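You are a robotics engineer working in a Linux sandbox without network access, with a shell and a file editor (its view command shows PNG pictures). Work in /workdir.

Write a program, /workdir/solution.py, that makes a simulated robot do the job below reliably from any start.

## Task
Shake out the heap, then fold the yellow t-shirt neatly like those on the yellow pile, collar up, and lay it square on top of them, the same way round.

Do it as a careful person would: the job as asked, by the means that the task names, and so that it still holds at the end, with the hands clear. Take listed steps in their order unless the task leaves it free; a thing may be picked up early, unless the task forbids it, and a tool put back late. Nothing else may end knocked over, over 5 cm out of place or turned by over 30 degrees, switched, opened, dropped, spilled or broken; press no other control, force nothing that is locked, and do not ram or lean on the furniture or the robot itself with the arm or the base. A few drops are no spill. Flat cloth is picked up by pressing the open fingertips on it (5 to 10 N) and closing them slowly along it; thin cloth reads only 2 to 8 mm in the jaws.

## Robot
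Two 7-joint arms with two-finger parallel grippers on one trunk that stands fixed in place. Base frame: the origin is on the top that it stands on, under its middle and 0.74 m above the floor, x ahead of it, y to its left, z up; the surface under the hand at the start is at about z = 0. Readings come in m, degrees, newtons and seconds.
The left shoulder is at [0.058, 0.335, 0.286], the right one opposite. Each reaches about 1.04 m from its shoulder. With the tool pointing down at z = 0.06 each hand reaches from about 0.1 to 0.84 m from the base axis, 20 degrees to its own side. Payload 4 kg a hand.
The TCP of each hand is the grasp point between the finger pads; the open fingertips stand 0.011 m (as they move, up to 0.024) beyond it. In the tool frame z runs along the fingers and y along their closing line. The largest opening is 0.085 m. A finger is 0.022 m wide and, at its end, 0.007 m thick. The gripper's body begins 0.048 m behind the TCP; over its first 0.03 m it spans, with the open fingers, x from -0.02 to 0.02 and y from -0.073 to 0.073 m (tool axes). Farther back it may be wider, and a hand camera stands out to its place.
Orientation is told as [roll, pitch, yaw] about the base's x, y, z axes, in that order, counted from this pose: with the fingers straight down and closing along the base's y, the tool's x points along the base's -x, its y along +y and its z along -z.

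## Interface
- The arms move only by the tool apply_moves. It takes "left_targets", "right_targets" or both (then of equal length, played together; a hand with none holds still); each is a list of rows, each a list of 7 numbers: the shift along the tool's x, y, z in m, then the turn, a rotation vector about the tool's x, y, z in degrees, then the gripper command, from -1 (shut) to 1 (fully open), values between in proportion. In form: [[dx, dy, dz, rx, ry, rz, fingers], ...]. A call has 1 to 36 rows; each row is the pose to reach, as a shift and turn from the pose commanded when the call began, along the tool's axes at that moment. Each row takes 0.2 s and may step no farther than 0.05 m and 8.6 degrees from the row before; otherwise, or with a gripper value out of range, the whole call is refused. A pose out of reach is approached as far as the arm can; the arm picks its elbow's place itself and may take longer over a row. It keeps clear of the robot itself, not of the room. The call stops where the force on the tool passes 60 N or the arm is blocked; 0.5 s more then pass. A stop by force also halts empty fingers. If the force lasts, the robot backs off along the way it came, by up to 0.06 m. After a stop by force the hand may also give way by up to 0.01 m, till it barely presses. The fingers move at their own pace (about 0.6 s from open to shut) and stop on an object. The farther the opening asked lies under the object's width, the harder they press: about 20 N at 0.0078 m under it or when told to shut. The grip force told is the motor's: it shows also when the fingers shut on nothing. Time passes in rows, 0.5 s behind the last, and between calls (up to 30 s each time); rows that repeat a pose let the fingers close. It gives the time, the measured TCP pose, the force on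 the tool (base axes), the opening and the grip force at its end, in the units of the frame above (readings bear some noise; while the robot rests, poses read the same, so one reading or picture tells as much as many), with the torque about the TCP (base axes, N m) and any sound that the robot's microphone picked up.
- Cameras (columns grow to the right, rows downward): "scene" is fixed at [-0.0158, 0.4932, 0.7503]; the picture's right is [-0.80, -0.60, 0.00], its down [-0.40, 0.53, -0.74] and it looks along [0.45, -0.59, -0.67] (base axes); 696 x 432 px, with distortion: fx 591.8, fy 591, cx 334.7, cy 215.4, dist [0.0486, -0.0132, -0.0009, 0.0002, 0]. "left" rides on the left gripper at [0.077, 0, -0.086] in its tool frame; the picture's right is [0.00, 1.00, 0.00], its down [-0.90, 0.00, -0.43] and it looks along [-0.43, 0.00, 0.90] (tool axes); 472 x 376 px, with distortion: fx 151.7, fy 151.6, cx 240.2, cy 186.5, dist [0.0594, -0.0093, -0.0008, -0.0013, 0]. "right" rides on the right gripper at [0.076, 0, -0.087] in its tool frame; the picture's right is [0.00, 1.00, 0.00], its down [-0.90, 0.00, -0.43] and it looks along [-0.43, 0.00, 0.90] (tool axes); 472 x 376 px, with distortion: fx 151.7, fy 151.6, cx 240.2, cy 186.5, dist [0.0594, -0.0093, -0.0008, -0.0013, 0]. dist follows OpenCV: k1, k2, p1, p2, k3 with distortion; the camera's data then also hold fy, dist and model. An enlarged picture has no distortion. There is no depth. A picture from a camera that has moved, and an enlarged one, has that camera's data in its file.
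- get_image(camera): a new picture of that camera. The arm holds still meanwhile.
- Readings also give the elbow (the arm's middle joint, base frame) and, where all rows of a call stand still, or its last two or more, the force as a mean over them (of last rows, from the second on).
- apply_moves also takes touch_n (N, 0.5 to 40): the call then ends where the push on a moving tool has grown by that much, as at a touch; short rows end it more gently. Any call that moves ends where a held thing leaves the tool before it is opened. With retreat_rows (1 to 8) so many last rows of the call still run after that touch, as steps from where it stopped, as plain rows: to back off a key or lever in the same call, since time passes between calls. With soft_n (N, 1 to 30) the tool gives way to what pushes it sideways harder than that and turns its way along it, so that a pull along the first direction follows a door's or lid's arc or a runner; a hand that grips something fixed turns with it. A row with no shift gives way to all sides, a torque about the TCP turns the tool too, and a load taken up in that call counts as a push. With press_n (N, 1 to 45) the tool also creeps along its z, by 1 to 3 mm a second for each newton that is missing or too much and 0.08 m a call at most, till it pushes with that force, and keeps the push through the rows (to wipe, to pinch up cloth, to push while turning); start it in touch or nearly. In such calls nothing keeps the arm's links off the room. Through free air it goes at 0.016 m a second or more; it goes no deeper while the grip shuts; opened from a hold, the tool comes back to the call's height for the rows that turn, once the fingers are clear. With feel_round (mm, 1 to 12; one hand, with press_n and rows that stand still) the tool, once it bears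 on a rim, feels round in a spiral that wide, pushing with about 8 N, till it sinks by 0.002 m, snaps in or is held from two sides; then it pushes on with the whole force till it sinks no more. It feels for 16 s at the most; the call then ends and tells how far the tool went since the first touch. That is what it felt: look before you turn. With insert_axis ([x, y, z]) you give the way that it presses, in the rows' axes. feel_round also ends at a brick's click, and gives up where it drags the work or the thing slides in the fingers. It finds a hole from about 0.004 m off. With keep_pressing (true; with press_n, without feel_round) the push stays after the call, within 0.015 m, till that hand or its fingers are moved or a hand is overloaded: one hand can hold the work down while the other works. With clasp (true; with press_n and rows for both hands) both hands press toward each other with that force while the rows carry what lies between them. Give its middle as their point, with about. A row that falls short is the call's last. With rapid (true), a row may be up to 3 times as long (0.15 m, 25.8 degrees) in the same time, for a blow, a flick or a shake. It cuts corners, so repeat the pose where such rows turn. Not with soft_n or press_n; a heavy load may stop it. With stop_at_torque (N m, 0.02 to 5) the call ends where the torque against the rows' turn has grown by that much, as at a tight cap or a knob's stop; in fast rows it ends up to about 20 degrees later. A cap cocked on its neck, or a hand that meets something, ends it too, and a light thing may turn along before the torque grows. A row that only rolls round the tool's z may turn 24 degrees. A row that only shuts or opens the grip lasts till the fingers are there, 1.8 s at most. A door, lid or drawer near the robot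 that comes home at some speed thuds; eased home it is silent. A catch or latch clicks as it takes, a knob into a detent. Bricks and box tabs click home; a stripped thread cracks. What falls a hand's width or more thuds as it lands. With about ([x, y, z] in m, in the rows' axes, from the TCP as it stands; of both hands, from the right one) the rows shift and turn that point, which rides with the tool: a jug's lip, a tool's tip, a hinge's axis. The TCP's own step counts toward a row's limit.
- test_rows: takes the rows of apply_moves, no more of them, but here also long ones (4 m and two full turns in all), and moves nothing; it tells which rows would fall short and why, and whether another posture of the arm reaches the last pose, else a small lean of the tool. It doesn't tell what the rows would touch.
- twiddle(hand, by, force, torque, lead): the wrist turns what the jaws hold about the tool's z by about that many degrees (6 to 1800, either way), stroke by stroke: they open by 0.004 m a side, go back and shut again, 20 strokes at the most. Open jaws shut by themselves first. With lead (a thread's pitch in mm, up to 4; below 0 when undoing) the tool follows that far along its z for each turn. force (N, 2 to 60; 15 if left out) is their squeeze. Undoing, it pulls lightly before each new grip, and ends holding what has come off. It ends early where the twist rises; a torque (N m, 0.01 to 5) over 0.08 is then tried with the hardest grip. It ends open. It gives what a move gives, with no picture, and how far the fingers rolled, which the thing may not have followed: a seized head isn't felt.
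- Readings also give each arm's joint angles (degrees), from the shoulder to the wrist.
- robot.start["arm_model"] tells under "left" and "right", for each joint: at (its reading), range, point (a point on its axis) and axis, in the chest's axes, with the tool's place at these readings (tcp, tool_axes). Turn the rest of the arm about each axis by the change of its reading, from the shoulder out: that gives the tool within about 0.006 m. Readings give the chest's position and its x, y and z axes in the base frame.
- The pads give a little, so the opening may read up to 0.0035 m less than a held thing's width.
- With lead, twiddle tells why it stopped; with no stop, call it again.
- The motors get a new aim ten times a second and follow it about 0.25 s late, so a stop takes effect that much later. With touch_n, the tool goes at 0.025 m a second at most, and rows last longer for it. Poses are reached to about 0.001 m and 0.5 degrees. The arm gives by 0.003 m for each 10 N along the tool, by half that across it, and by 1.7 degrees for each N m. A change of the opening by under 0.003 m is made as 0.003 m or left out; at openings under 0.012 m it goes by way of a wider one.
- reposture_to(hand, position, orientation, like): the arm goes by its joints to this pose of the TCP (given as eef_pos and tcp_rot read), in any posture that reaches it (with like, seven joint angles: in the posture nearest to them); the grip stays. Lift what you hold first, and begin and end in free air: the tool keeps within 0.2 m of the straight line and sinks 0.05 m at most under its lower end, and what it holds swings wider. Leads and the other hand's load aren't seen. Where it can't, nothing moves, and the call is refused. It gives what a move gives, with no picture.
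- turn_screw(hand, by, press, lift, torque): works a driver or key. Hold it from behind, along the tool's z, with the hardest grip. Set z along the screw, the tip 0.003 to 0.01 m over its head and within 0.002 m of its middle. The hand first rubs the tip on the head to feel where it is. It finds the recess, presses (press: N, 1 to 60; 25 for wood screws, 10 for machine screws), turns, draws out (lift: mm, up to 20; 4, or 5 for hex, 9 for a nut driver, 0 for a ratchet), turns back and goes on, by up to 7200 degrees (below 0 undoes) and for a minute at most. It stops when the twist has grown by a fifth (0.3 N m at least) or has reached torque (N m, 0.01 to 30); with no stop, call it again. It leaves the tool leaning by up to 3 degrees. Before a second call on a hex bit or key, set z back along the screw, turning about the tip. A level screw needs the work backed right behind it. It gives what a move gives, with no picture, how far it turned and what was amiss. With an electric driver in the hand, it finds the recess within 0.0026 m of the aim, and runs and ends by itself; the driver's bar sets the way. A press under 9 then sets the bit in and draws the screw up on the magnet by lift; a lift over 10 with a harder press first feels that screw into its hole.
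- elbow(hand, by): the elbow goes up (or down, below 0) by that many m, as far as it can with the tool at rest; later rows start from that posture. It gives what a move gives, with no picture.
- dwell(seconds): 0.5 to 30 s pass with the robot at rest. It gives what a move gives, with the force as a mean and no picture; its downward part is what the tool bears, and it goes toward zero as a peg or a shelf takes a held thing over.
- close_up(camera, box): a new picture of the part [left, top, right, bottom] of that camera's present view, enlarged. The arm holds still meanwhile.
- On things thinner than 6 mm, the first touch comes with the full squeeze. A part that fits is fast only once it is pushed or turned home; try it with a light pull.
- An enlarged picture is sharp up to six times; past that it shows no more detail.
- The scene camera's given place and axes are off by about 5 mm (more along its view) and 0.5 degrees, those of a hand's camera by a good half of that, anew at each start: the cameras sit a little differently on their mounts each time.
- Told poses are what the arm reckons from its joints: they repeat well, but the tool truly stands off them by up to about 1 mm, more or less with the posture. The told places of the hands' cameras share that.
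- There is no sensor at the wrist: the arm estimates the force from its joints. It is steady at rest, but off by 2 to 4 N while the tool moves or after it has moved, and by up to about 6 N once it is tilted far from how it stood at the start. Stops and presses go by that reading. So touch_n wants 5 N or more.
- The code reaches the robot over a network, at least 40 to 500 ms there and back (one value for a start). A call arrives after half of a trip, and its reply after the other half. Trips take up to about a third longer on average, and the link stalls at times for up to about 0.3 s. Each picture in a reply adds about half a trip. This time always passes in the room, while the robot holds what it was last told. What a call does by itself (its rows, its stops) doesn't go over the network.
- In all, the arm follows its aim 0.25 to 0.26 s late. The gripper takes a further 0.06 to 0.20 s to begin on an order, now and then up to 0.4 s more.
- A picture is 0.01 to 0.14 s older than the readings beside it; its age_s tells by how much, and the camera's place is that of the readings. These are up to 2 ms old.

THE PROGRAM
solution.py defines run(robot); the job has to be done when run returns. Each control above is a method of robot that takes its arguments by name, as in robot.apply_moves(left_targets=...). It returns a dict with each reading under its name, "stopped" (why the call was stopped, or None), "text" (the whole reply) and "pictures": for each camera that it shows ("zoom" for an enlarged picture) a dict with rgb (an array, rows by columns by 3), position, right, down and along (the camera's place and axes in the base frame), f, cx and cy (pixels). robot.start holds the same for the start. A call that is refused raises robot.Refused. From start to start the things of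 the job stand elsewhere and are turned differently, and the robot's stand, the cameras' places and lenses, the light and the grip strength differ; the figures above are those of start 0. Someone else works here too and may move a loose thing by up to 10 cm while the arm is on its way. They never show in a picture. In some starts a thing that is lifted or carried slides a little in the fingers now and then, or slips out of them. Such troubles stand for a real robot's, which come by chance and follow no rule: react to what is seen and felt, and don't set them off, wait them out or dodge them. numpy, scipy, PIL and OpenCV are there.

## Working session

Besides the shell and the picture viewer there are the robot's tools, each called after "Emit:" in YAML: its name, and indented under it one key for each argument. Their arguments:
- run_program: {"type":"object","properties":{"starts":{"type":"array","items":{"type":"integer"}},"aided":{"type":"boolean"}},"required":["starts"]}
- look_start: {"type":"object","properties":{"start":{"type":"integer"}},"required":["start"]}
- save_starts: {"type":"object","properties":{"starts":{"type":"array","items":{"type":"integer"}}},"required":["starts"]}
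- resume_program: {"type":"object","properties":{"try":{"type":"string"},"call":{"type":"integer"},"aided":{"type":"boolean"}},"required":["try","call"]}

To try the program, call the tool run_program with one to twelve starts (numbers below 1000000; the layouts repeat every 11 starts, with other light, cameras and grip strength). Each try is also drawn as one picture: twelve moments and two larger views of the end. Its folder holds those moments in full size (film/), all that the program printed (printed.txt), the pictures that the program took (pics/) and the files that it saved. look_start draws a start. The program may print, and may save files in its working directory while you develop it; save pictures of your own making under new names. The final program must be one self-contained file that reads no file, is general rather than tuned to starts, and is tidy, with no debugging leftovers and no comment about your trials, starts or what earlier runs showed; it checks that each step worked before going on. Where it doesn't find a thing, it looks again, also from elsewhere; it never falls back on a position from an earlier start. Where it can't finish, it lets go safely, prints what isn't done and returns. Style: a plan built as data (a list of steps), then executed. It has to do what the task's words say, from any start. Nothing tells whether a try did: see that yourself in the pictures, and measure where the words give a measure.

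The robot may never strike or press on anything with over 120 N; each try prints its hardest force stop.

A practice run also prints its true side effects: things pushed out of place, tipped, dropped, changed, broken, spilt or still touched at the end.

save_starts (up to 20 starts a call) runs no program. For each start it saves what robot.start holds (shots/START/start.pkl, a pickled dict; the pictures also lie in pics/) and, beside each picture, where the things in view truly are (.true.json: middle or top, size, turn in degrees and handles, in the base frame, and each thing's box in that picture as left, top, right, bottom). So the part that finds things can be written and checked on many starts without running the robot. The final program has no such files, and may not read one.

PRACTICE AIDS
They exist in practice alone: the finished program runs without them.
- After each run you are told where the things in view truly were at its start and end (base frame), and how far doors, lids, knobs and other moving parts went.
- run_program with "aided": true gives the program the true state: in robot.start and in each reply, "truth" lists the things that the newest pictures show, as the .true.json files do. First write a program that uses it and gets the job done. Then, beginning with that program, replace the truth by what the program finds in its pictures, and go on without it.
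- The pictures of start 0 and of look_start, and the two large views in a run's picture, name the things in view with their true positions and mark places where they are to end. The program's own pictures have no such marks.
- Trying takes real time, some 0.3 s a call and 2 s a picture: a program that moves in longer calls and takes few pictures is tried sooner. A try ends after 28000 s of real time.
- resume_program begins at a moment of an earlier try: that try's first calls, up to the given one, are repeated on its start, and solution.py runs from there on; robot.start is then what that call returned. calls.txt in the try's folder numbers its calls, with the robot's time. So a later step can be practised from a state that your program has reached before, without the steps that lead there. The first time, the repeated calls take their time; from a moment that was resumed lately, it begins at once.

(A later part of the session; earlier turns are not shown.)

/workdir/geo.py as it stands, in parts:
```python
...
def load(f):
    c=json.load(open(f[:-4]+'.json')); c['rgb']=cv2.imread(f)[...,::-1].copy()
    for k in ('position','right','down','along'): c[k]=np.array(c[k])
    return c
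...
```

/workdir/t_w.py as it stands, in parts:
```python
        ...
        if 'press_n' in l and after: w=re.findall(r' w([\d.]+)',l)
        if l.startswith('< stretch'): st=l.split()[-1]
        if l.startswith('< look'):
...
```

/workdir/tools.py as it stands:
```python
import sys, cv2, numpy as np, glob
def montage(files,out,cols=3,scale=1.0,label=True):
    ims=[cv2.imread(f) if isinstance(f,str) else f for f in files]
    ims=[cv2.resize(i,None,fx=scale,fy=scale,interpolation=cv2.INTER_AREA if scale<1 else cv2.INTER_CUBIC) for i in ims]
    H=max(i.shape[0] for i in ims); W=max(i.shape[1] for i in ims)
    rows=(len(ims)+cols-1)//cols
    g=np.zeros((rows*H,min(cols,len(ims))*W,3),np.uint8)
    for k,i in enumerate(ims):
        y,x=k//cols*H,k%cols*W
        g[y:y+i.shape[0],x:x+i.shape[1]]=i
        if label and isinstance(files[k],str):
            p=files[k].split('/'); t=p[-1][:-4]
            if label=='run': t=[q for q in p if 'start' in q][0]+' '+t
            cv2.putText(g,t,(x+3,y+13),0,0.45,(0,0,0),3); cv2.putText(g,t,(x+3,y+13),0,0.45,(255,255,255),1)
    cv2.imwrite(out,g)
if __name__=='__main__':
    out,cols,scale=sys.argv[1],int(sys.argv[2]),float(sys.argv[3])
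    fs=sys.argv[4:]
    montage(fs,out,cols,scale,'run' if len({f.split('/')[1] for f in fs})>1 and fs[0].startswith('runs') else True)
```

```bash
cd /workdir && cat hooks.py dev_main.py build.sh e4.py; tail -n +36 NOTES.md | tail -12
```

```text
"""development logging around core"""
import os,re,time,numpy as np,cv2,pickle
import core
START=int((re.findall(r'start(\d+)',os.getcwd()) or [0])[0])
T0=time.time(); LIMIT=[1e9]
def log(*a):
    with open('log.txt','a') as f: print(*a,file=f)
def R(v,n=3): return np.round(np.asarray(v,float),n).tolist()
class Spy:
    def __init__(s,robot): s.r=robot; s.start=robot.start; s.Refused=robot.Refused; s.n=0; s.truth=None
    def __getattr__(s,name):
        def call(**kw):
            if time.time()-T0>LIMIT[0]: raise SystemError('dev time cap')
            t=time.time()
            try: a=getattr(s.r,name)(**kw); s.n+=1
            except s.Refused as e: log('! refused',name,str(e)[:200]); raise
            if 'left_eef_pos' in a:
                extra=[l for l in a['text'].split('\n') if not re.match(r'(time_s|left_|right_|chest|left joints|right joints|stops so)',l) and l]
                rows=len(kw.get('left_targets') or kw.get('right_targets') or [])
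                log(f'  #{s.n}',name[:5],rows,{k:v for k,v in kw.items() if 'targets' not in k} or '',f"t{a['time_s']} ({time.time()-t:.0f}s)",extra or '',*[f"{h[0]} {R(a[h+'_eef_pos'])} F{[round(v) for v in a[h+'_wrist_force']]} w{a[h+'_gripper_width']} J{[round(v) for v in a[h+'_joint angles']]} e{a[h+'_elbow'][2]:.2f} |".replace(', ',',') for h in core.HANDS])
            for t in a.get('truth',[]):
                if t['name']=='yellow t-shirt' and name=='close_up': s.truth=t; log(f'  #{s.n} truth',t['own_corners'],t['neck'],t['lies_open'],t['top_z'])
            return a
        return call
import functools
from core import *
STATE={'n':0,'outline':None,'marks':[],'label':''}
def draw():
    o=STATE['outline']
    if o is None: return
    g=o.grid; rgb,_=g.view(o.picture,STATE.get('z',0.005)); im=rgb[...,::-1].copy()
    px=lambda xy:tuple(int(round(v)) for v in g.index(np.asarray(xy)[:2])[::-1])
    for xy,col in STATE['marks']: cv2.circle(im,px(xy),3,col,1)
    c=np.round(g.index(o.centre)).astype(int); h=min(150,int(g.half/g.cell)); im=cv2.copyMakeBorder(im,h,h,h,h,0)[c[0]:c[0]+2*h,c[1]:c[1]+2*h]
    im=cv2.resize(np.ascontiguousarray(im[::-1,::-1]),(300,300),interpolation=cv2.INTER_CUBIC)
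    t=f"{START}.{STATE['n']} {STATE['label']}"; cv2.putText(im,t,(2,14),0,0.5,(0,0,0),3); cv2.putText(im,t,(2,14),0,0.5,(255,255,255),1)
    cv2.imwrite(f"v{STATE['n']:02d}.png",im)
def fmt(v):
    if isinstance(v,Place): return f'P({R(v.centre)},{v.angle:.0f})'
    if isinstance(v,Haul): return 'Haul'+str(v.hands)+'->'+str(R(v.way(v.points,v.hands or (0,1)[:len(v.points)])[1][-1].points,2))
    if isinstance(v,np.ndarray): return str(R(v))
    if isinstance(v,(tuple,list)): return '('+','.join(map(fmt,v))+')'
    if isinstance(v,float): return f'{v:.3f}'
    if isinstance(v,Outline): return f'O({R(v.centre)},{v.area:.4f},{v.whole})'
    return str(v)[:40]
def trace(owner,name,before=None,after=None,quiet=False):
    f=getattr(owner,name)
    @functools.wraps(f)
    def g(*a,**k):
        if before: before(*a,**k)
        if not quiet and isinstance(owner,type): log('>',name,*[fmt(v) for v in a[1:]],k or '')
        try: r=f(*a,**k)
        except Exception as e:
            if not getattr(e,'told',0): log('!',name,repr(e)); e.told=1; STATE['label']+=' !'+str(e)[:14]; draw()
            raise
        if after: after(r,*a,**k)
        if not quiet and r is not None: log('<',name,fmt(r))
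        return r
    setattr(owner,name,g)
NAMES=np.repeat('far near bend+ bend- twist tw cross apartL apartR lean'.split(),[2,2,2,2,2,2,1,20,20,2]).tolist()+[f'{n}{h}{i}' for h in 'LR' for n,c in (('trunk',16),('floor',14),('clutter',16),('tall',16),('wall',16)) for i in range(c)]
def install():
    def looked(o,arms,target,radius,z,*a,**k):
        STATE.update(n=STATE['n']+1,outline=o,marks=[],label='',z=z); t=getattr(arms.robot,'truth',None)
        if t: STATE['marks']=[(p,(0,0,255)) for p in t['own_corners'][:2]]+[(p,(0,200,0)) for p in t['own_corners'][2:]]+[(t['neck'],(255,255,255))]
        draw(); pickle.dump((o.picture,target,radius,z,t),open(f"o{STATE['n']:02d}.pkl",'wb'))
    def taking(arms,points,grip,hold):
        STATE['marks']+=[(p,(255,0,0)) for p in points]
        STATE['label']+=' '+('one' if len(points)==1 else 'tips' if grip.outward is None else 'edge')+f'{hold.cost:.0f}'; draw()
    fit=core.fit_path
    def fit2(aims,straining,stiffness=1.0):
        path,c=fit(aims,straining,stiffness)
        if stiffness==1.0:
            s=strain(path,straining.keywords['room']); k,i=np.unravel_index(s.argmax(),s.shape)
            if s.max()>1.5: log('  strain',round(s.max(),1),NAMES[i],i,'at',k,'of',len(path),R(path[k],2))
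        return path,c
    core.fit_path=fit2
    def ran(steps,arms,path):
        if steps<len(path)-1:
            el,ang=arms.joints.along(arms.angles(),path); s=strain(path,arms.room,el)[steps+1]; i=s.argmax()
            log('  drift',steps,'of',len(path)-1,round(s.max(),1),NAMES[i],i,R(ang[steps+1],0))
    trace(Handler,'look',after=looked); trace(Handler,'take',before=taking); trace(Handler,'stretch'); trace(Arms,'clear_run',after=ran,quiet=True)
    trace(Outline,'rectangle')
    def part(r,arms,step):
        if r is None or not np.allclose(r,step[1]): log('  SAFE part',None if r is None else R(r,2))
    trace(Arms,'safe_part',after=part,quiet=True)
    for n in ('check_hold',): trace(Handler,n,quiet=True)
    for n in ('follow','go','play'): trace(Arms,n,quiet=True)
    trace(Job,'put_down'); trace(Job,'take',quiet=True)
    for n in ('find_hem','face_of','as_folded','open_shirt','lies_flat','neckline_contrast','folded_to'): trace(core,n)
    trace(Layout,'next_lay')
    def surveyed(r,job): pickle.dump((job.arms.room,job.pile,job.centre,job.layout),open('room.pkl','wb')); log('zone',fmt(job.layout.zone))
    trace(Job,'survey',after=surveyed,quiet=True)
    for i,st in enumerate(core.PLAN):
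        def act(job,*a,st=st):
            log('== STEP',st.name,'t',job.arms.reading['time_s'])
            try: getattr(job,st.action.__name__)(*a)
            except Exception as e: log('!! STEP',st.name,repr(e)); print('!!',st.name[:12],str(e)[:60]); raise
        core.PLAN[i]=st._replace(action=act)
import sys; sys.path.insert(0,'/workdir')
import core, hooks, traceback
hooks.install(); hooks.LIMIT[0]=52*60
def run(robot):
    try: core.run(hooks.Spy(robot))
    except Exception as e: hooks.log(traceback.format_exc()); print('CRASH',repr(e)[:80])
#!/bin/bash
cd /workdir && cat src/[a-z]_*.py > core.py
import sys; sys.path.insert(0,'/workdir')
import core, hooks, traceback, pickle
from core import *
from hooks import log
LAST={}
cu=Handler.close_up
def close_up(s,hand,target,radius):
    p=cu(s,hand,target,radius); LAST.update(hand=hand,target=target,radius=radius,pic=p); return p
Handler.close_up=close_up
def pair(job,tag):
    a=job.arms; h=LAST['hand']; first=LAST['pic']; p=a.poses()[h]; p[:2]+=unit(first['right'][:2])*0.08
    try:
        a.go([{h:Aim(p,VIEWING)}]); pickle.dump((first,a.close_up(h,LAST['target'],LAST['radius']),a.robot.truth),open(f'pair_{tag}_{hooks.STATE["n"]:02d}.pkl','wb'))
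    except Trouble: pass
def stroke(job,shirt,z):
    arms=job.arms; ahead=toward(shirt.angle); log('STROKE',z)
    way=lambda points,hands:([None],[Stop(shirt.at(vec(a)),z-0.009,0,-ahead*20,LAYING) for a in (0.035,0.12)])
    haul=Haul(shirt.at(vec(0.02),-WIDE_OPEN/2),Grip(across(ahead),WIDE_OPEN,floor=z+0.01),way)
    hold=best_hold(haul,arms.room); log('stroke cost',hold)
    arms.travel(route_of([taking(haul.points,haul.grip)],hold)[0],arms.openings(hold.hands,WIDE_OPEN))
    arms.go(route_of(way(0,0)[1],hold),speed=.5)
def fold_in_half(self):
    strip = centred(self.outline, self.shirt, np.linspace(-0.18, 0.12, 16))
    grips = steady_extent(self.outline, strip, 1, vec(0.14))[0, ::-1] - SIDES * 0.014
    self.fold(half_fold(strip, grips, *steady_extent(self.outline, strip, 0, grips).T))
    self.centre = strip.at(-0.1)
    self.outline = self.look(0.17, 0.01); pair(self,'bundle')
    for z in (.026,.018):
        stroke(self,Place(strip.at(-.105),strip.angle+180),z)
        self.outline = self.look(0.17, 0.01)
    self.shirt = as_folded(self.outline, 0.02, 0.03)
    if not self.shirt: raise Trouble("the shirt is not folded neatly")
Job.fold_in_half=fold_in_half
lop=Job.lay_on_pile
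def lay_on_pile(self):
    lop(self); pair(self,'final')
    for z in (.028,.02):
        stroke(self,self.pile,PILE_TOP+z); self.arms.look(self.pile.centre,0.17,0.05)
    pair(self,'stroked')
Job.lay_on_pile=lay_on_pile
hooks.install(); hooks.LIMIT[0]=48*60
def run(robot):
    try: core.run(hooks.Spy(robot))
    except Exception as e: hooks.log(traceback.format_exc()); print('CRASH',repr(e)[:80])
```

```bash
cd /workdir && cat strip.py lg.py | head -70; for s in 150 151 152 153 154 155 156 157 158 159 160; do echo -n "$s: "; grep -E "^< (face_of|next_lay|stretch)" runs/024_start$s/log.txt | sed -E 's/< face_of /F/; s/< stretch /s/; s/< next_lay \(([0-9]+)[^H]*Haul.*(True|False)\)/[\1 \2]/' | tr '\n' ' '; echo; done
```

```text
"""strip.py RUN [maxcols] [scale] [starts...] : one row of annotated looks per start"""
import sys,glob,cv2,numpy as np
run=sys.argv[1]; cols=int(sys.argv[2]); sc=float(sys.argv[3]); first=int(sys.argv[4]); ds=sorted(glob.glob(f'runs/{run}_start*'))
if len(sys.argv)>5: ds=[d for d in ds if d.split('start')[1] in sys.argv[5:]]
ims=[]
for d in ds:
    fs=sorted(glob.glob(d+'/v*.png')); ims+=[cv2.imread(f) for f in (fs[first:] if first<0 else fs[first-1:])]
from tools import montage
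montage(ims,'tmp/m.png',cols,sc)
"""lg.py RUN_START from to : compact log"""
import sys,re
f=open(f'runs/{sys.argv[1]}/log.txt').read().split('\n')[int(sys.argv[2])-1:int(sys.argv[3])]
for l in f:
    l=re.sub(r' F\[[^\]]*\]| \(\d+s\)| e\d\.\d\d','',l); l=re.sub(r"'by': (\d\.\d\d\d)\d*",r'\1',l); l=l.replace('hand out of reach, approached as far as the arm can','OOR').replace(', ',','); l=re.sub(r'(?<![\d.])0\.','.',l); l=re.sub(r'(\d)\.0(?=[,\]])',r'\1',l)
    print(l[:int(sys.argv[4]) if len(sys.argv)>4 else 210])
150: s0.445 s0.375 [73 False] s0.258 F0 [46 False] s0.254 F0 [40 False] 
151: s0.443 s0.413 [76 False] s0.260 F0 [46 False] 
152: s0.434 [77 False] s0.257 F0 [51 False] 
153: s0.422 [106 False] s0.253 F0 [45 False] 
154: s0.426 [84 False] s0.256 F1 [46 True] s0.228 [27 False] s0.260 s0.433 s0.403 [84 False] s0.260 F0 [41 False] s0.261 F0 [24 False] 
155: s0.434 [92 False] s0.255 F0 [95 False] 
156: s0.424 s0.411 [50 False] s0.253 F1 [40 True] s0.233 [22 False] s0.252 F0 [22 False] 
157: s0.430 s0.418 [63 False] s0.257 F1 [48 True] s0.233 s0.204 s0.361 [63 False] s0.258 F1 [48 True] s0.234 [28 False] s0.233 F0 [28 False] s0.271 s0.371 
158: s0.398 [41 False] s0.253 F1 [50 True] s0.218 s0.324 s0.324 [41 False] s0.255 F1 [50 True] s0.211 [19 False] s0.258 F0 [50 False] s0.250 F0 s0.403 s0.344 [41 False] s0.245 F1 [50 True] s0.216 s0.365 
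159: s0.411 s0.433 [89 False] s0.252 F1 [57 True] s0.233 [30 False] s0.239 F0 [30 False] 
160: s0.287 s0.327 s0.414 [108 False] s0.256 F0 [45 False] s0.259 F0 [47 False] 
```

```bash
cd /workdir && python3 strip.py 024 9 0.62 4 150 151 152 153 155 156 159 160
```

```text
(no output)
```

View /workdir/tmp/m.png

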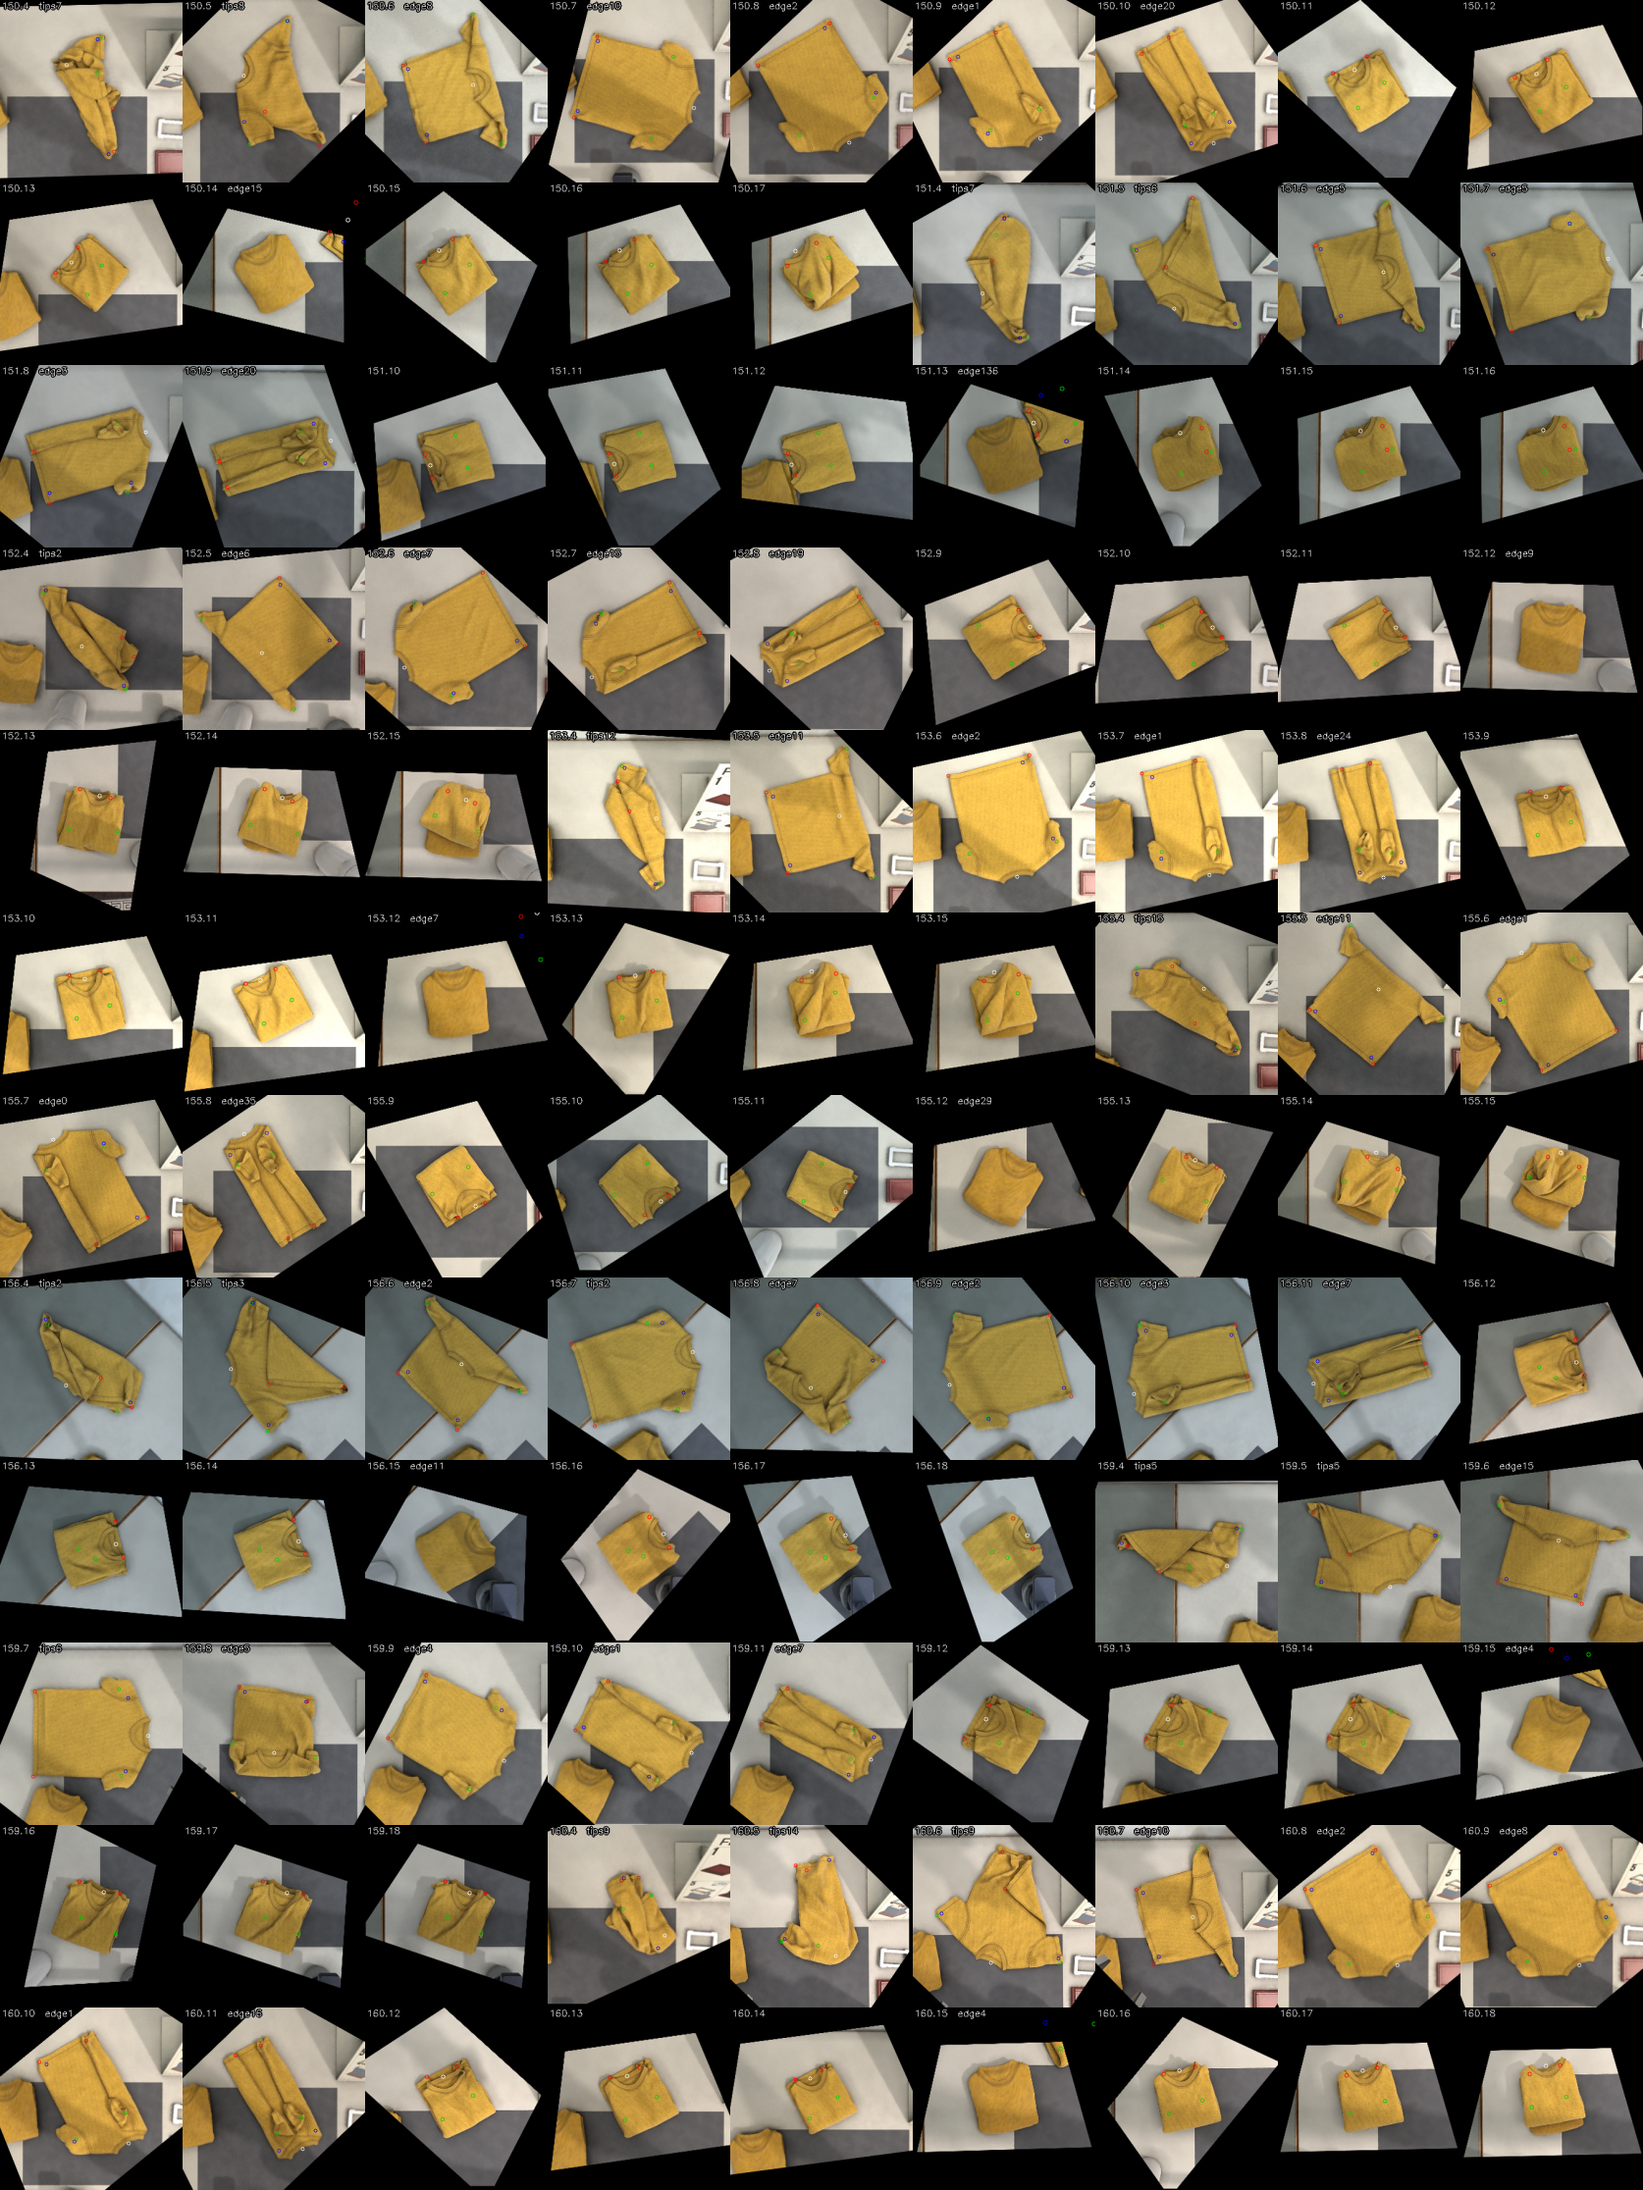

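```bash
cd /workdir && python3 - <<'E'
import pickle,glob
for s in (154,160,151,153):
    fs=sorted(glob.glob(f'runs/024_start{s}/pair_final*.pkl'))
    if fs: print(s,pickle.load(open(fs[0],'rb'))[2])
E
cat t_st.py; cat fk.sh; cat t_lay.py; cat sub.py; cat wd.py; python3 wd.py 'lay the' 024; ls runs/024_start154
```

```text
154 {'name': 'yellow t-shirt', 'centre': [0.254, 0.155, 0.056], 'corners': [[0.181, 0.072, 0.054], [0.333, 0.074, 0.046], [0.322, 0.247, 0.063], [0.171, 0.233, 0.056]], 'top_z': 0.08, 'own_corners': [[0.342, 0.22, 0.047], [0.354, 0.118, 0.049], [0.241, 0.098, 0.05], [0.236, 0.167, 0.046]], 'lies_open': 0.24, 'neck': [0.341, 0.163, 0.053]}
160 {'name': 'yellow t-shirt', 'centre': [0.301, 0.198, 0.056], 'corners': [[0.243, 0.098, 0.049], [0.397, 0.14, 0.046], [0.365, 0.289, 0.074], [0.209, 0.267, 0.052]], 'top_z': 0.084, 'own_corners': [[0.379, 0.265, 0.055], [0.401, 0.173, 0.057], [0.302, 0.15, 0.05], [0.262, 0.251, 0.05]], 'lies_open': 0.25, 'neck': [0.389, 0.218, 0.057]}
151 {'name': 'yellow t-shirt', 'centre': [0.289, 0.263, 0.059], 'corners': [[0.256, 0.169, 0.052], [0.407, 0.23, 0.063], [0.317, 0.373, 0.069], [0.196, 0.33, 0.046]], 'top_z': 0.097, 'own_corners': [[0.31, 0.222, 0.042], [0.38, 0.236, 0.042], [0.311, 0.205, 0.06], [0.243, 0.295, 0.051]], 'lies_open': 0.27, 'neck': [0.366, 0.3, 0.043]}
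153 {'name': 'yellow t-shirt', 'centre': [0.353, 0.22, 0.055], 'corners': [[0.288, 0.125, 0.053], [0.454, 0.149, 0.05], [0.423, 0.325, 0.043], [0.262, 0.293, 0.055]], 'top_z': 0.088, 'own_corners': [[0.436, 0.28, 0.053], [0.453, 0.181, 0.052], [0.365, 0.169, 0.049], [0.316, 0.271, 0.05]], 'lies_open': 0.27, 'neck': [0.439, 0.233, 0.048]}
import sys,glob,pickle,re,time
from core import *
from tools import montage
def heights(grid,pictures,levels):
    details=[blur(l,0.7)-blur(l,3) for l in map(brightness,pictures)]
    scores=[]
    for z in levels:
        a,b=(grid.view(p,z,d)[0] for p,d in zip(pictures,details))
        scores.append(blur(a*b,3)/np.sqrt(blur(a*a,3)*blur(b*b,3)+1e-12))
    scores=ndimage.gaussian_filter(np.array(scores),(0.7,2,2))
    return levels[scores.argmax(0)],scores.max(0)
if __name__=='__main__':
  ims=[]
  for f in sorted(glob.glob(f'runs/024_start*/pair_{sys.argv[1]}_*.pkl')):
    a,b,t=pickle.load(open(f,'rb')); log=open(f.rsplit('/',1)[0]+'/log.txt').read()
    m=re.findall(r'STEP find the pile again.*?as_folded P\(\[([-\d.]+), ([-\d.]+)\],(-?\d+)\)',log,re.S)[-1]; pile=Place(vec(float(m[0]),float(m[1])),float(m[2]))
    g=Grid(pile,.14,.001); t0=time.time(); z,s=heights(g,(a,b),np.arange(-0.01,0.12,0.002))
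    rgb=g.view(a,.06)[0]; col=cv2.applyColorMap(np.clip((z-.03)/.07*255,0,255).astype('u1'),cv2.COLORMAP_JET); col[s<.4]//=4
    inner=(abs(pile.local(g.xy))<(.07,.065)).all(-1)
    print(f[14:17],t['top_z'],np.quantile(z[inner],[.02,.25,.5,.75,.98]).round(3),np.quantile(s[inner],[.1,.5]).round(2),round(time.time()-t0,1))
    im=np.ascontiguousarray(rgb[::-1,::-1,::-1]); cv2.putText(im,f[14:17]+' '+str(t['top_z']),(2,14),0,.5,(0,0,255),1); ims+=[im,col[::-1,::-1]]
  montage(ims,'tmp/m.png',6,1)
export OMP_NUM_THREADS=1 OPENBLAS_NUM_THREADS=1
python3 fake.py 0 1 2 3 4 5 > tmp/fa.txt 2>&1 & python3 fake.py 6 7 8 9 10 > tmp/fb.txt 2>&1; wait; cat tmp/fa.txt tmp/fb.txt | grep -E '^layout|strain ([3-9]|[0-9][0-9])|out of|Error' | cut -c1-160 | awk '!(s[$0]++)'
import sys,pickle,time
from core import *
from tools import montage
rooms=pickle.load(open('tmp/rooms.pkl','rb')); outs=[]
def px(xy): i=MAP.index(xy); return np.round(np.stack([320-i[...,1],320-i[...,0]],-1)*1.5).astype('i4')
def draw(vis,p,col):
    half=[(-0.195,0.146),(0.035,0.146),(0.02,0.2),(0.105,0.235),(0.155,0.122),(0.195,0.05)]
    pts=np.array([p.at(a,b) for a,b in half]+[p.at(a,-b) for a,b in half[::-1]]); cv2.polylines(vis,[px(pts)],True,col,1)
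def one(k):
    room,pile,heap=rooms[k]; pile=Place(*pile); t=time.time(); L=Layout(room,pile); pickle.dump(L,open(f'tmp/lay{k}.pkl','wb'))
    s=f'{k} {time.time()-t:.0f}s n{len(L.places)} zone {L.zone.centre.round(2)} {L.zone.angle} cramp {L.cramping(L.zone).item():.0f} tips {best_hold(by_tips(L.zone.at(TIP_LINE,SIDES*.205),L.zone.centre,L.zone),room).cost:.0f}'
    vis=np.zeros(room.table.shape+(3,),'u1'); vis[room.from_clutter>0]=(70,90,70); vis[room.from_walls<0]=(60,60,120); vis[room.from_tall<0]=(0,0,255)
    vis=cv2.resize(vis[::-1,::-1],None,fx=1.5,fy=1.5); draw(vis,L.zone,(255,255,255))
    for o,col in ((0,(0,255,255)),(1,(255,0,255))):
        cs=L.hems[o]+L.flat[0]; i=cs.argmin(); p=L.places[i]; s+=f' | o{o} {cs.min():.0f} up{(L.hems[o]+L.flat[1]).min():.0f} {p.centre.round(2)} {p.angle}'; draw(vis,p,col)
        hs=[side_fold(p, side) for side in SIDES]+[half_fold(p), transfer(Place(p.at(-.105),p.angle+180), pile)]
        s+=f' cr{L.cramping(p).item():.0f} hem{L.hems[o,i]:.0f} sh{L.shoulders[o,i]:.0f} '+str([round(best_hold(h,room).cost) for h in hs])
    cv2.arrowedLine(vis,px(pile.centre),px(pile.at(0.1)),(0,255,255))
    for q in SHOULDERS: cv2.circle(vis,px(q[:2]),15,(255,255,255))
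    cv2.putText(vis,str(k),(45,70),0,.6,(255,255,255))
    return s,vis[50:310,40:400]
if __name__=='__main__':
    import multiprocessing as mp
    res=mp.Pool(2).map(one,[int(a) for a in sys.argv[1:]] or sorted(rooms),1)
    for s,_ in res: print(s)
    montage([v for _,v in res],'tmp/m.png',4,1)
def sub(p,*pairs):
    s=open(p).read()
    for a,b in pairs:
        assert s.count(a)==1,(p,a,s.count(a)); s=s.replace(a,b)
    open(p,'w').write(s)
def between(p,a,b,new):
    s=open(p).read(); i=s.index(a); j=s.index(b,i) if b else len(s); open(p,'w').write(s[:i]+new+s[j:])
import sys,glob,re
for run in sys.argv[2:]:
  for d in sorted(glob.glob(f'runs/{run}_start*')):
    on=False; row=[]
    for l in open(d+'/log.txt'):
        if l.startswith('== STEP') or l.startswith('> look'):
            if row: print(d[5:],' '.join(row))
            row=[]; on=l.startswith('== STEP '+sys.argv[1])
        w=re.findall(r' w(\d\.\d+)',l)
        if on and len(w)==2 and min(map(float,w))<.02:
            s=('P' if 'press_n' in l else '')+'%.1f/%.1f'%tuple(1000*float(x) for x in w)
            if not row or row[-1]!=s: row.append(s)
024_start150 P7.7/8.8 4.0/8.3 4.0/7.2
024_start151 P7.2/6.5 3.0/4.9
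024_start152 P6.3/6.3 4.6/5.6
024_start153 P8.5/8.8 6.0/8.0
024_start154 P4.7/8.0 50.0/8.0 P8.5/8.0 6.7/6.5
024_start155 P7.6/9.6 6.0/6.4
024_start156 P7.5/8.3 6.0/7.5 6.0/7.3
024_start159 P5.2/6.4 2.3/5.2
024_start160 P6.5/7.7 5.3/6.8 5.3/6.5
calls.txt
film
film.png
log.txt
o01.pkl
o02.pkl
o03.pkl
o04.pkl
o05.pkl
o06.pkl
o07.pkl
o08.pkl
o09.pkl
o10.pkl
o11.pkl
o12.pkl
o13.pkl
o14.pkl
o15.pkl
o16.pkl
o17.pkl
o18.pkl
o19.pkl
o20.pkl
o21.pkl
pair_bundle_15.pkl
pair_final_19.pkl
pair_stroked_21.pkl
pics
printed.txt
room.pkl
solution.py
v01.png
v02.png
v03.png
v04.png
v05.png
v06.png
v07.png
v08.png
v09.png
v10.png
v11.png
v12.png
v13.png
v14.png
v15.png
v16.png
v17.png
v18.png
v19.png
v20.png
v21.png
```

```bash
cd /workdir && cat fake.py; cat fin2.py fp.py
```

```text
"""offline kinematic stand-in: checks code paths and strain"""
import sys,os,pickle; sys.path.insert(0,'/workdir')
D='/workdir/tmp/fake'+sys.argv[1]; os.makedirs(D,exist_ok=True); os.chdir(D)
import core,hooks
from core import *
from hooks import log,R
import kin
LIM=vec(175,126,175,145,175,117,175)
def jac(h,q):
    tcp,ax,P,A=kin.fk(h,q); return tcp,ax,np.r_[np.cross(A,tcp-P).T,A.T]
def ik(h,q,p,A,n=3):
    q=np.array(q,float)
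    for it in range(n):
        t,ax,J=jac(h,q); e=np.r_[p-t,Rotation.from_matrix(A.T@ax).as_rotvec()]
        d=np.degrees(J.T@np.linalg.solve(J@J.T+1e-5*np.eye(6),e)); free=(abs(q+d)<LIM-2)|(q*d<0); J=J*free
        d=np.degrees(J.T@np.linalg.solve(J@J.T+1e-5*np.eye(6),e)); q=np.clip(q+d*min(1,25/abs(d).max()),-LIM,LIM)
    return q
class Fake:
    class Refused(Exception): pass
    def __init__(s):
        s.t=0; s.axes=[tool_axes(vec(0,0,0,180,0,0))]*2; s.tcp=[vec(.3,.24,.43),vec(.3,-.24,.43)]; s.w=[.085,.085]; s.poly=None
        s.q=[ik(h,vec(20,-10,0,95,0,95,0),s.tcp[h],s.axes[h],20) for h in (0,1)]
        s.start=s.read(); s.start.update({'arm_model':kin.M,'chest position':[0,0,.2859]})
    def read(s,text=''):
        r={'stopped':None,'text':text,'time_s':round(s.t,1)}
        for h,n in enumerate(HANDS):
            A=s.axes[h]; r[n+'_eef_pos']=s.tcp[h].tolist(); r[n+'_tcp_rot']=Rotation.from_matrix(A.T*vec(-1,1,-1)).as_euler('xyz',degrees=True).tolist()
            r[n+'_gripper_width']=max(s.w[h],.004); r[n+'_wrist_force']=[0,0,0]; r[n+'_elbow']=kin.fk(h,s.q[h])[2][3].tolist()
            r[n+'_joint angles']=s.q[h].tolist()
        return r
    def apply_moves(s,rapid=False,**kw):
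        rows={h:np.array(kw[n+'_targets']) for h,n in enumerate(HANDS) if kw.get(n+'_targets')}; k=3 if rapid else 1
        for h,r in rows.items():
            assert len(r)<=36
            rot=Rotation.from_rotvec(np.r_[[[0,0,0]],r[:,3:6]],degrees=True); st=np.degrees((rot[:-1].inv()*rot[1:]).magnitude()).max(); sh=length(np.diff(np.r_[[[0,0,0]],r[:,:3]],axis=0)).max()
            if st>8.6*k or sh>.05*k: raise s.Refused(f'step {st:.1f} {sh:.3f}')
        P0,A0=list(s.tcp),list(s.axes); s.t+=.8
        for i in range(len(r)):
            s.t+=.2
            for h,r in rows.items():
                p=P0[h]+r[i,:3]@A0[h]; A=Rotation.from_rotvec(r[i,3:6],degrees=True).as_matrix().T@A0[h]
                Am=(Rotation.from_matrix([s.axes[h],A]).mean()).as_matrix()
                q=ik(h,ik(h,s.q[h],(p+s.tcp[h])/2,Am,3),p,A,5)
                if abs(kin.fk(h,q)[1]-A).max()>.04 or length(kin.fk(h,q)[0]-p)>.004: return s.read(f'{HANDS[h]} hand out of reach row {i} J{np.argmax(abs(q)-LIM)+1} {R(q,0)}')
                s.q[h],s.tcp[h],s.axes[h]=q,p,A; s.w[h]=(r[i,6]+1)*.0425
        return s.read()
    def elbow(s,hand,by):
        h=HANDS.index(hand); z=lambda q:kin.fk(h,q)[2][3][2]; goal=z(s.q[h])+by; s.t+=3
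        for _ in range(80):
            nv=np.linalg.svd(jac(h,s.q[h])[2])[2][-1]; q=max((ik(h,s.q[h]+nv*d,s.tcp[h],s.axes[h],1) for d in (3,-3)),key=z)
            if z(q)<=z(s.q[h]) or z(s.q[h])>goal or (abs(q)>LIM).any(): break
            s.q[h]=q
        return s.read()
    def reposture_to(s,hand,position,orientation,like):
        h=HANDS.index(hand); s.q[h]=ik(h,like,s.tcp[h],s.axes[h],30); s.t+=8; return s.read()
    def cam(s,h):
        A=s.axes[h]; return dict(position=s.tcp[h]+vec(.077,0,-.086)@A,right=A[1],down=unit(vec(-.9,0,-.43))@A,along=unit(vec(-.43,0,.9))@A,f=151.7,cx=240,cy=186,rgb=np.full((376,472,3),90,'u1'))
    def get_image(s,camera): return {'pictures':{camera:s.cam(HANDS.index(camera))}}
    def close_up(s,camera,box):
        c=s.cam(HANDS.index(camera)); k=min(472/(box[2]-box[0]),376/(box[3]-box[1])); c.update(f=c['f']*k,cx=236+(c['cx']-(box[0]+box[2])/2)*k,cy=188+(c['cy']-(box[1]+box[3])/2)*k)
        for poly in s.poly:
            u,v,_=project(c,raised(poly,0.005)); cv2.fillPoly(c['rgb'],[np.c_[u,v].round().astype('i4')],(200,150,30))
        return {'pictures':{'zoom':c}}
def shirt(p):
    half=[(-0.195,0.146),(0.035,0.146),(0.02,0.19),(0.105,0.235),(0.155,0.122),(0.195,0.05)]
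    return np.array([p.at(a,b) for a,b in half]+[p.at(a,-b) for a,b in half[::-1]])
def rect(p,a0,a1,b): return np.array([p.at(a0,b),p.at(a1,b),p.at(a1,-b),p.at(a0,-b)])
if __name__=='__main__':
    hooks.install(); OS=core.open_shirt; rooms=pickle.load(open('/workdir/tmp/rooms.pkl','rb'))
    for k in map(int,sys.argv[1:]):
      for face in (0,1):
        if os.path.exists('log.txt'): os.remove('log.txt')
        room,pile,heap=rooms[k]; f=Fake(); job=Job(hooks.Spy(f)); job.arms.room=room; job.pile=Place(*pile); job.centre=heap; job.layout=L=pickle.load(open(f'/workdir/tmp/lay{k}.pkl','rb')); z=L.zone
        f.poly=[rect(Place(heap,0),-.07,.07,.07)]; n=[0]; F=[face]; lay=job.lift; nl=L.next_lay
        core.face_of=lambda o,p: F[0]; core.open_shirt=lambda o,h: OS(o,h) if hemlaid[0] else None; hemlaid=[0]
        def lay2(*c):
            h=c[0][0]
            hemlaid[0]=h.grip.outward is not None; turn=h.span==.24; F[0]^=turn
            lay(*c); n[0]+=1
            if n[0]<=1: p=rect(z,.03,.11,.17)
            if n[0]==2: p=rect(z,.03,.11,.22)
            if n[0]==3: p=np.array([z.at(.13,.22),z.at(.13,-.22),z.at(-.14,.05)])
            if n[0]==4: p=shirt(Place(z.at(-.02),z.angle))
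            if n[0]>4: p=job.left_at; b=bearing(job.centre-p.mean(0)); p=shirt(Place(p.mean(0)+toward(b)*.11,b+180) if turn else Place(p.mean(0)+toward(b)*.175,b))
            f.poly=[p]
        job.lift=lay2; core.folded_to=lambda *a:True; core.as_folded=lambda o,z,t: job.pile if z>.03 else Place(job.shirt.at(-.1),job.shirt.angle+180)
        try:
            job.shake_out(); job.spread(); job.fold_side(1); job.fold_side(-1); f.poly=[rect(job.shirt,-.195,0,.09),rect(job.pile,-.09,.09,.09)]; job.fold_in_half(); job.lay_on_pile(); res='ok'
        except (Trouble,Fake.Refused) as e: res=repr(e)
        print('layout',k,'face',face,'t',round(f.t),'lays',n[0],res,flush=True); os.system(f"cp log.txt ../fake_{k}_{face}.txt; grep -E '^> take|strain|drift|^!|out of reach|elbow|repos' log.txt | cut -c1-170 | grep -B1 -E 'strain|drift|^!|out of|elbow|repos' | grep -v '^--' | sed -E 's/ l \\[.*//'")
"""fin2.py RUN cols starts.. : every look from the strip on"""
import sys,glob,pickle,re
from core import *
from tools import montage
PILES={0:(.256,.16,8),4:(.172,.154,3),5:(.232,.144,-22),6:(.312,.201,12),7:(.373,.265,31),8:(.315,.254,20),10:(.361,.22,7),1:(.244,.489,-29),9:(.176,.514,-6),2:(.138,.107,-59),3:(.159,.14,-39)}
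ims=[]; C=int(sys.argv[2]); S=1680//C if C>6 else 280
def cut(pic,q,z,t,label,half=.14):
    g=Grid(q,half,half/140); im=np.ascontiguousarray(g.view(pic,z)[0][::-1,::-1,::-1])
    if half==.14: cv2.rectangle(im,(50,40),(230,240),(255,0,0),1)
    cv2.putText(im,label,(2,14),0,.55,(0,0,0),3);cv2.putText(im,label,(2,14),0,.55,(255,255,255),1); return cv2.resize(im,(S,S),interpolation=cv2.INTER_AREA)
for k in sys.argv[3:] or [d.split('start')[1] for d in sorted(glob.glob(f'runs/{sys.argv[1]}_start*'))]:
    d=f'runs/{sys.argv[1]}_start{k}'; P=PILES[int(k)%11]; pile=Place(vec(*P[:2]),P[2]); step=''; n=0
    for l in open(d+'/log.txt'):
        if l.startswith('== STEP'): step=l[8:]; b=None
        if l.startswith('< open_shirt'): ang=float(l.split(',')[-1][:-2])
        if l.startswith('< look'):
            n+=1; pic,target,radius,z,t=pickle.load(open(f'{d}/o{n:02d}.pkl','rb')); lab=f"{k}.{n} {t and t['top_z']}"
            if step.startswith('fold in the other'):
                ims+=[np.zeros((S,S,3),'u1')]*(-len(ims)%C if C!=6 else -len(ims)%3); ims.append(cut(pic,Place(find_outline(pic,target,z,.35,pile).centre,ang),.008,t,lab,.21))
            if step.startswith('fold the collar'):
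                b=b or Place(find_outline(pic,target,z,.25,pile).rectangle()[0].centre,ang+180); ims.append(cut(pic,b,.015,t,lab))
            if step.startswith('lay the'): ims.append(cut(pic,pile,.055,t,lab))
montage(ims,'tmp/m.png',C,1)
"""fp.py RUN.. : collar end of strips with finger footprints, and the bundle that came of it"""
import sys,glob,pickle,re
from core import *
from tools import montage
ims=[]
for run in sys.argv[1:]:
  for d in sorted(glob.glob(f'runs/{run}_start*')):
    step=''; n=0; P=None
    for l in open(d+'/log.txt'):
        if l.startswith('== STEP'): step=l[8:]; P=None
        if l.startswith('< look'):
            n+=1; pic,target,radius,z,t=pickle.load(open(f'{d}/o{n:02d}.pkl','rb'))
            if step.startswith('fold the collar') and P:
                g=Grid(Place(P.at(-.245),P.angle+180),.11,.0008); b=np.ascontiguousarray(g.view(pic,.018)[0][::-1,::-1,::-1])[:170]
                ims.append(np.vstack([im,b]))
        if l.startswith('> take') and step.startswith('fold the collar'):
            v=[float(x) for x in re.findall(r'-?\d+\.\d+',l)]; pts=vec(*v[:4]).reshape(2,2); P=Place(pts.mean(0),bearing(vec(*v[4:6]))); op=v[6]
            g=Grid(Place(P.at(-.04),P.angle),.11,.0008); im=np.ascontiguousarray(g.view(pic,.012)[0][::-1,::-1,::-1])
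            px=lambda xy:(275-g.index(xy)[...,::-1]).round().astype('i4')
            for p in pts:
                for a,b in ((-.007,0),(op,op+.007)): cv2.polylines(im,[px(Place(p,P.angle).at(vec(a,b,b,a),vec(.011,.011,-.011,-.011)))],True,(255,0,0),1)
            im=im[:190]; cv2.putText(im,f'{d[-3:]}.{n}',(2,12),0,.5,(0,0,255),1)
montage(ims,'tmp/m.png',6,1)
```

```bash
cd /workdir && export OMP_NUM_THREADS=1 OPENBLAS_NUM_THREADS=1 && python3 t_st.py final
```

```text
150 0.082 [0.05  0.06  0.066 0.07  0.074] [0.54 0.7 ] 1.1
151 0.097 [0.06  0.066 0.076 0.08  0.094] [0.76 0.85] 0.9
152 0.085 [0.056 0.072 0.076 0.078 0.084] [0.74 0.85] 0.8
153 0.088 [0.048 0.064 0.068 0.07  0.082] [0.77 0.86] 0.8
154 0.08 [0.054 0.062 0.066 0.07  0.074] [0.76 0.89] 1.0
155 0.083 [0.058 0.064 0.068 0.072 0.08 ] [0.79 0.85] 0.8
156 0.079 [0.052 0.066 0.068 0.072 0.078] [0.8  0.86] 1.1
159 0.083 [0.05  0.06  0.068 0.07  0.08 ] [0.77 0.86] 1.1
160 0.084 [0.064 0.07  0.072 0.074 0.078] [0.79 0.84] 0.9
```

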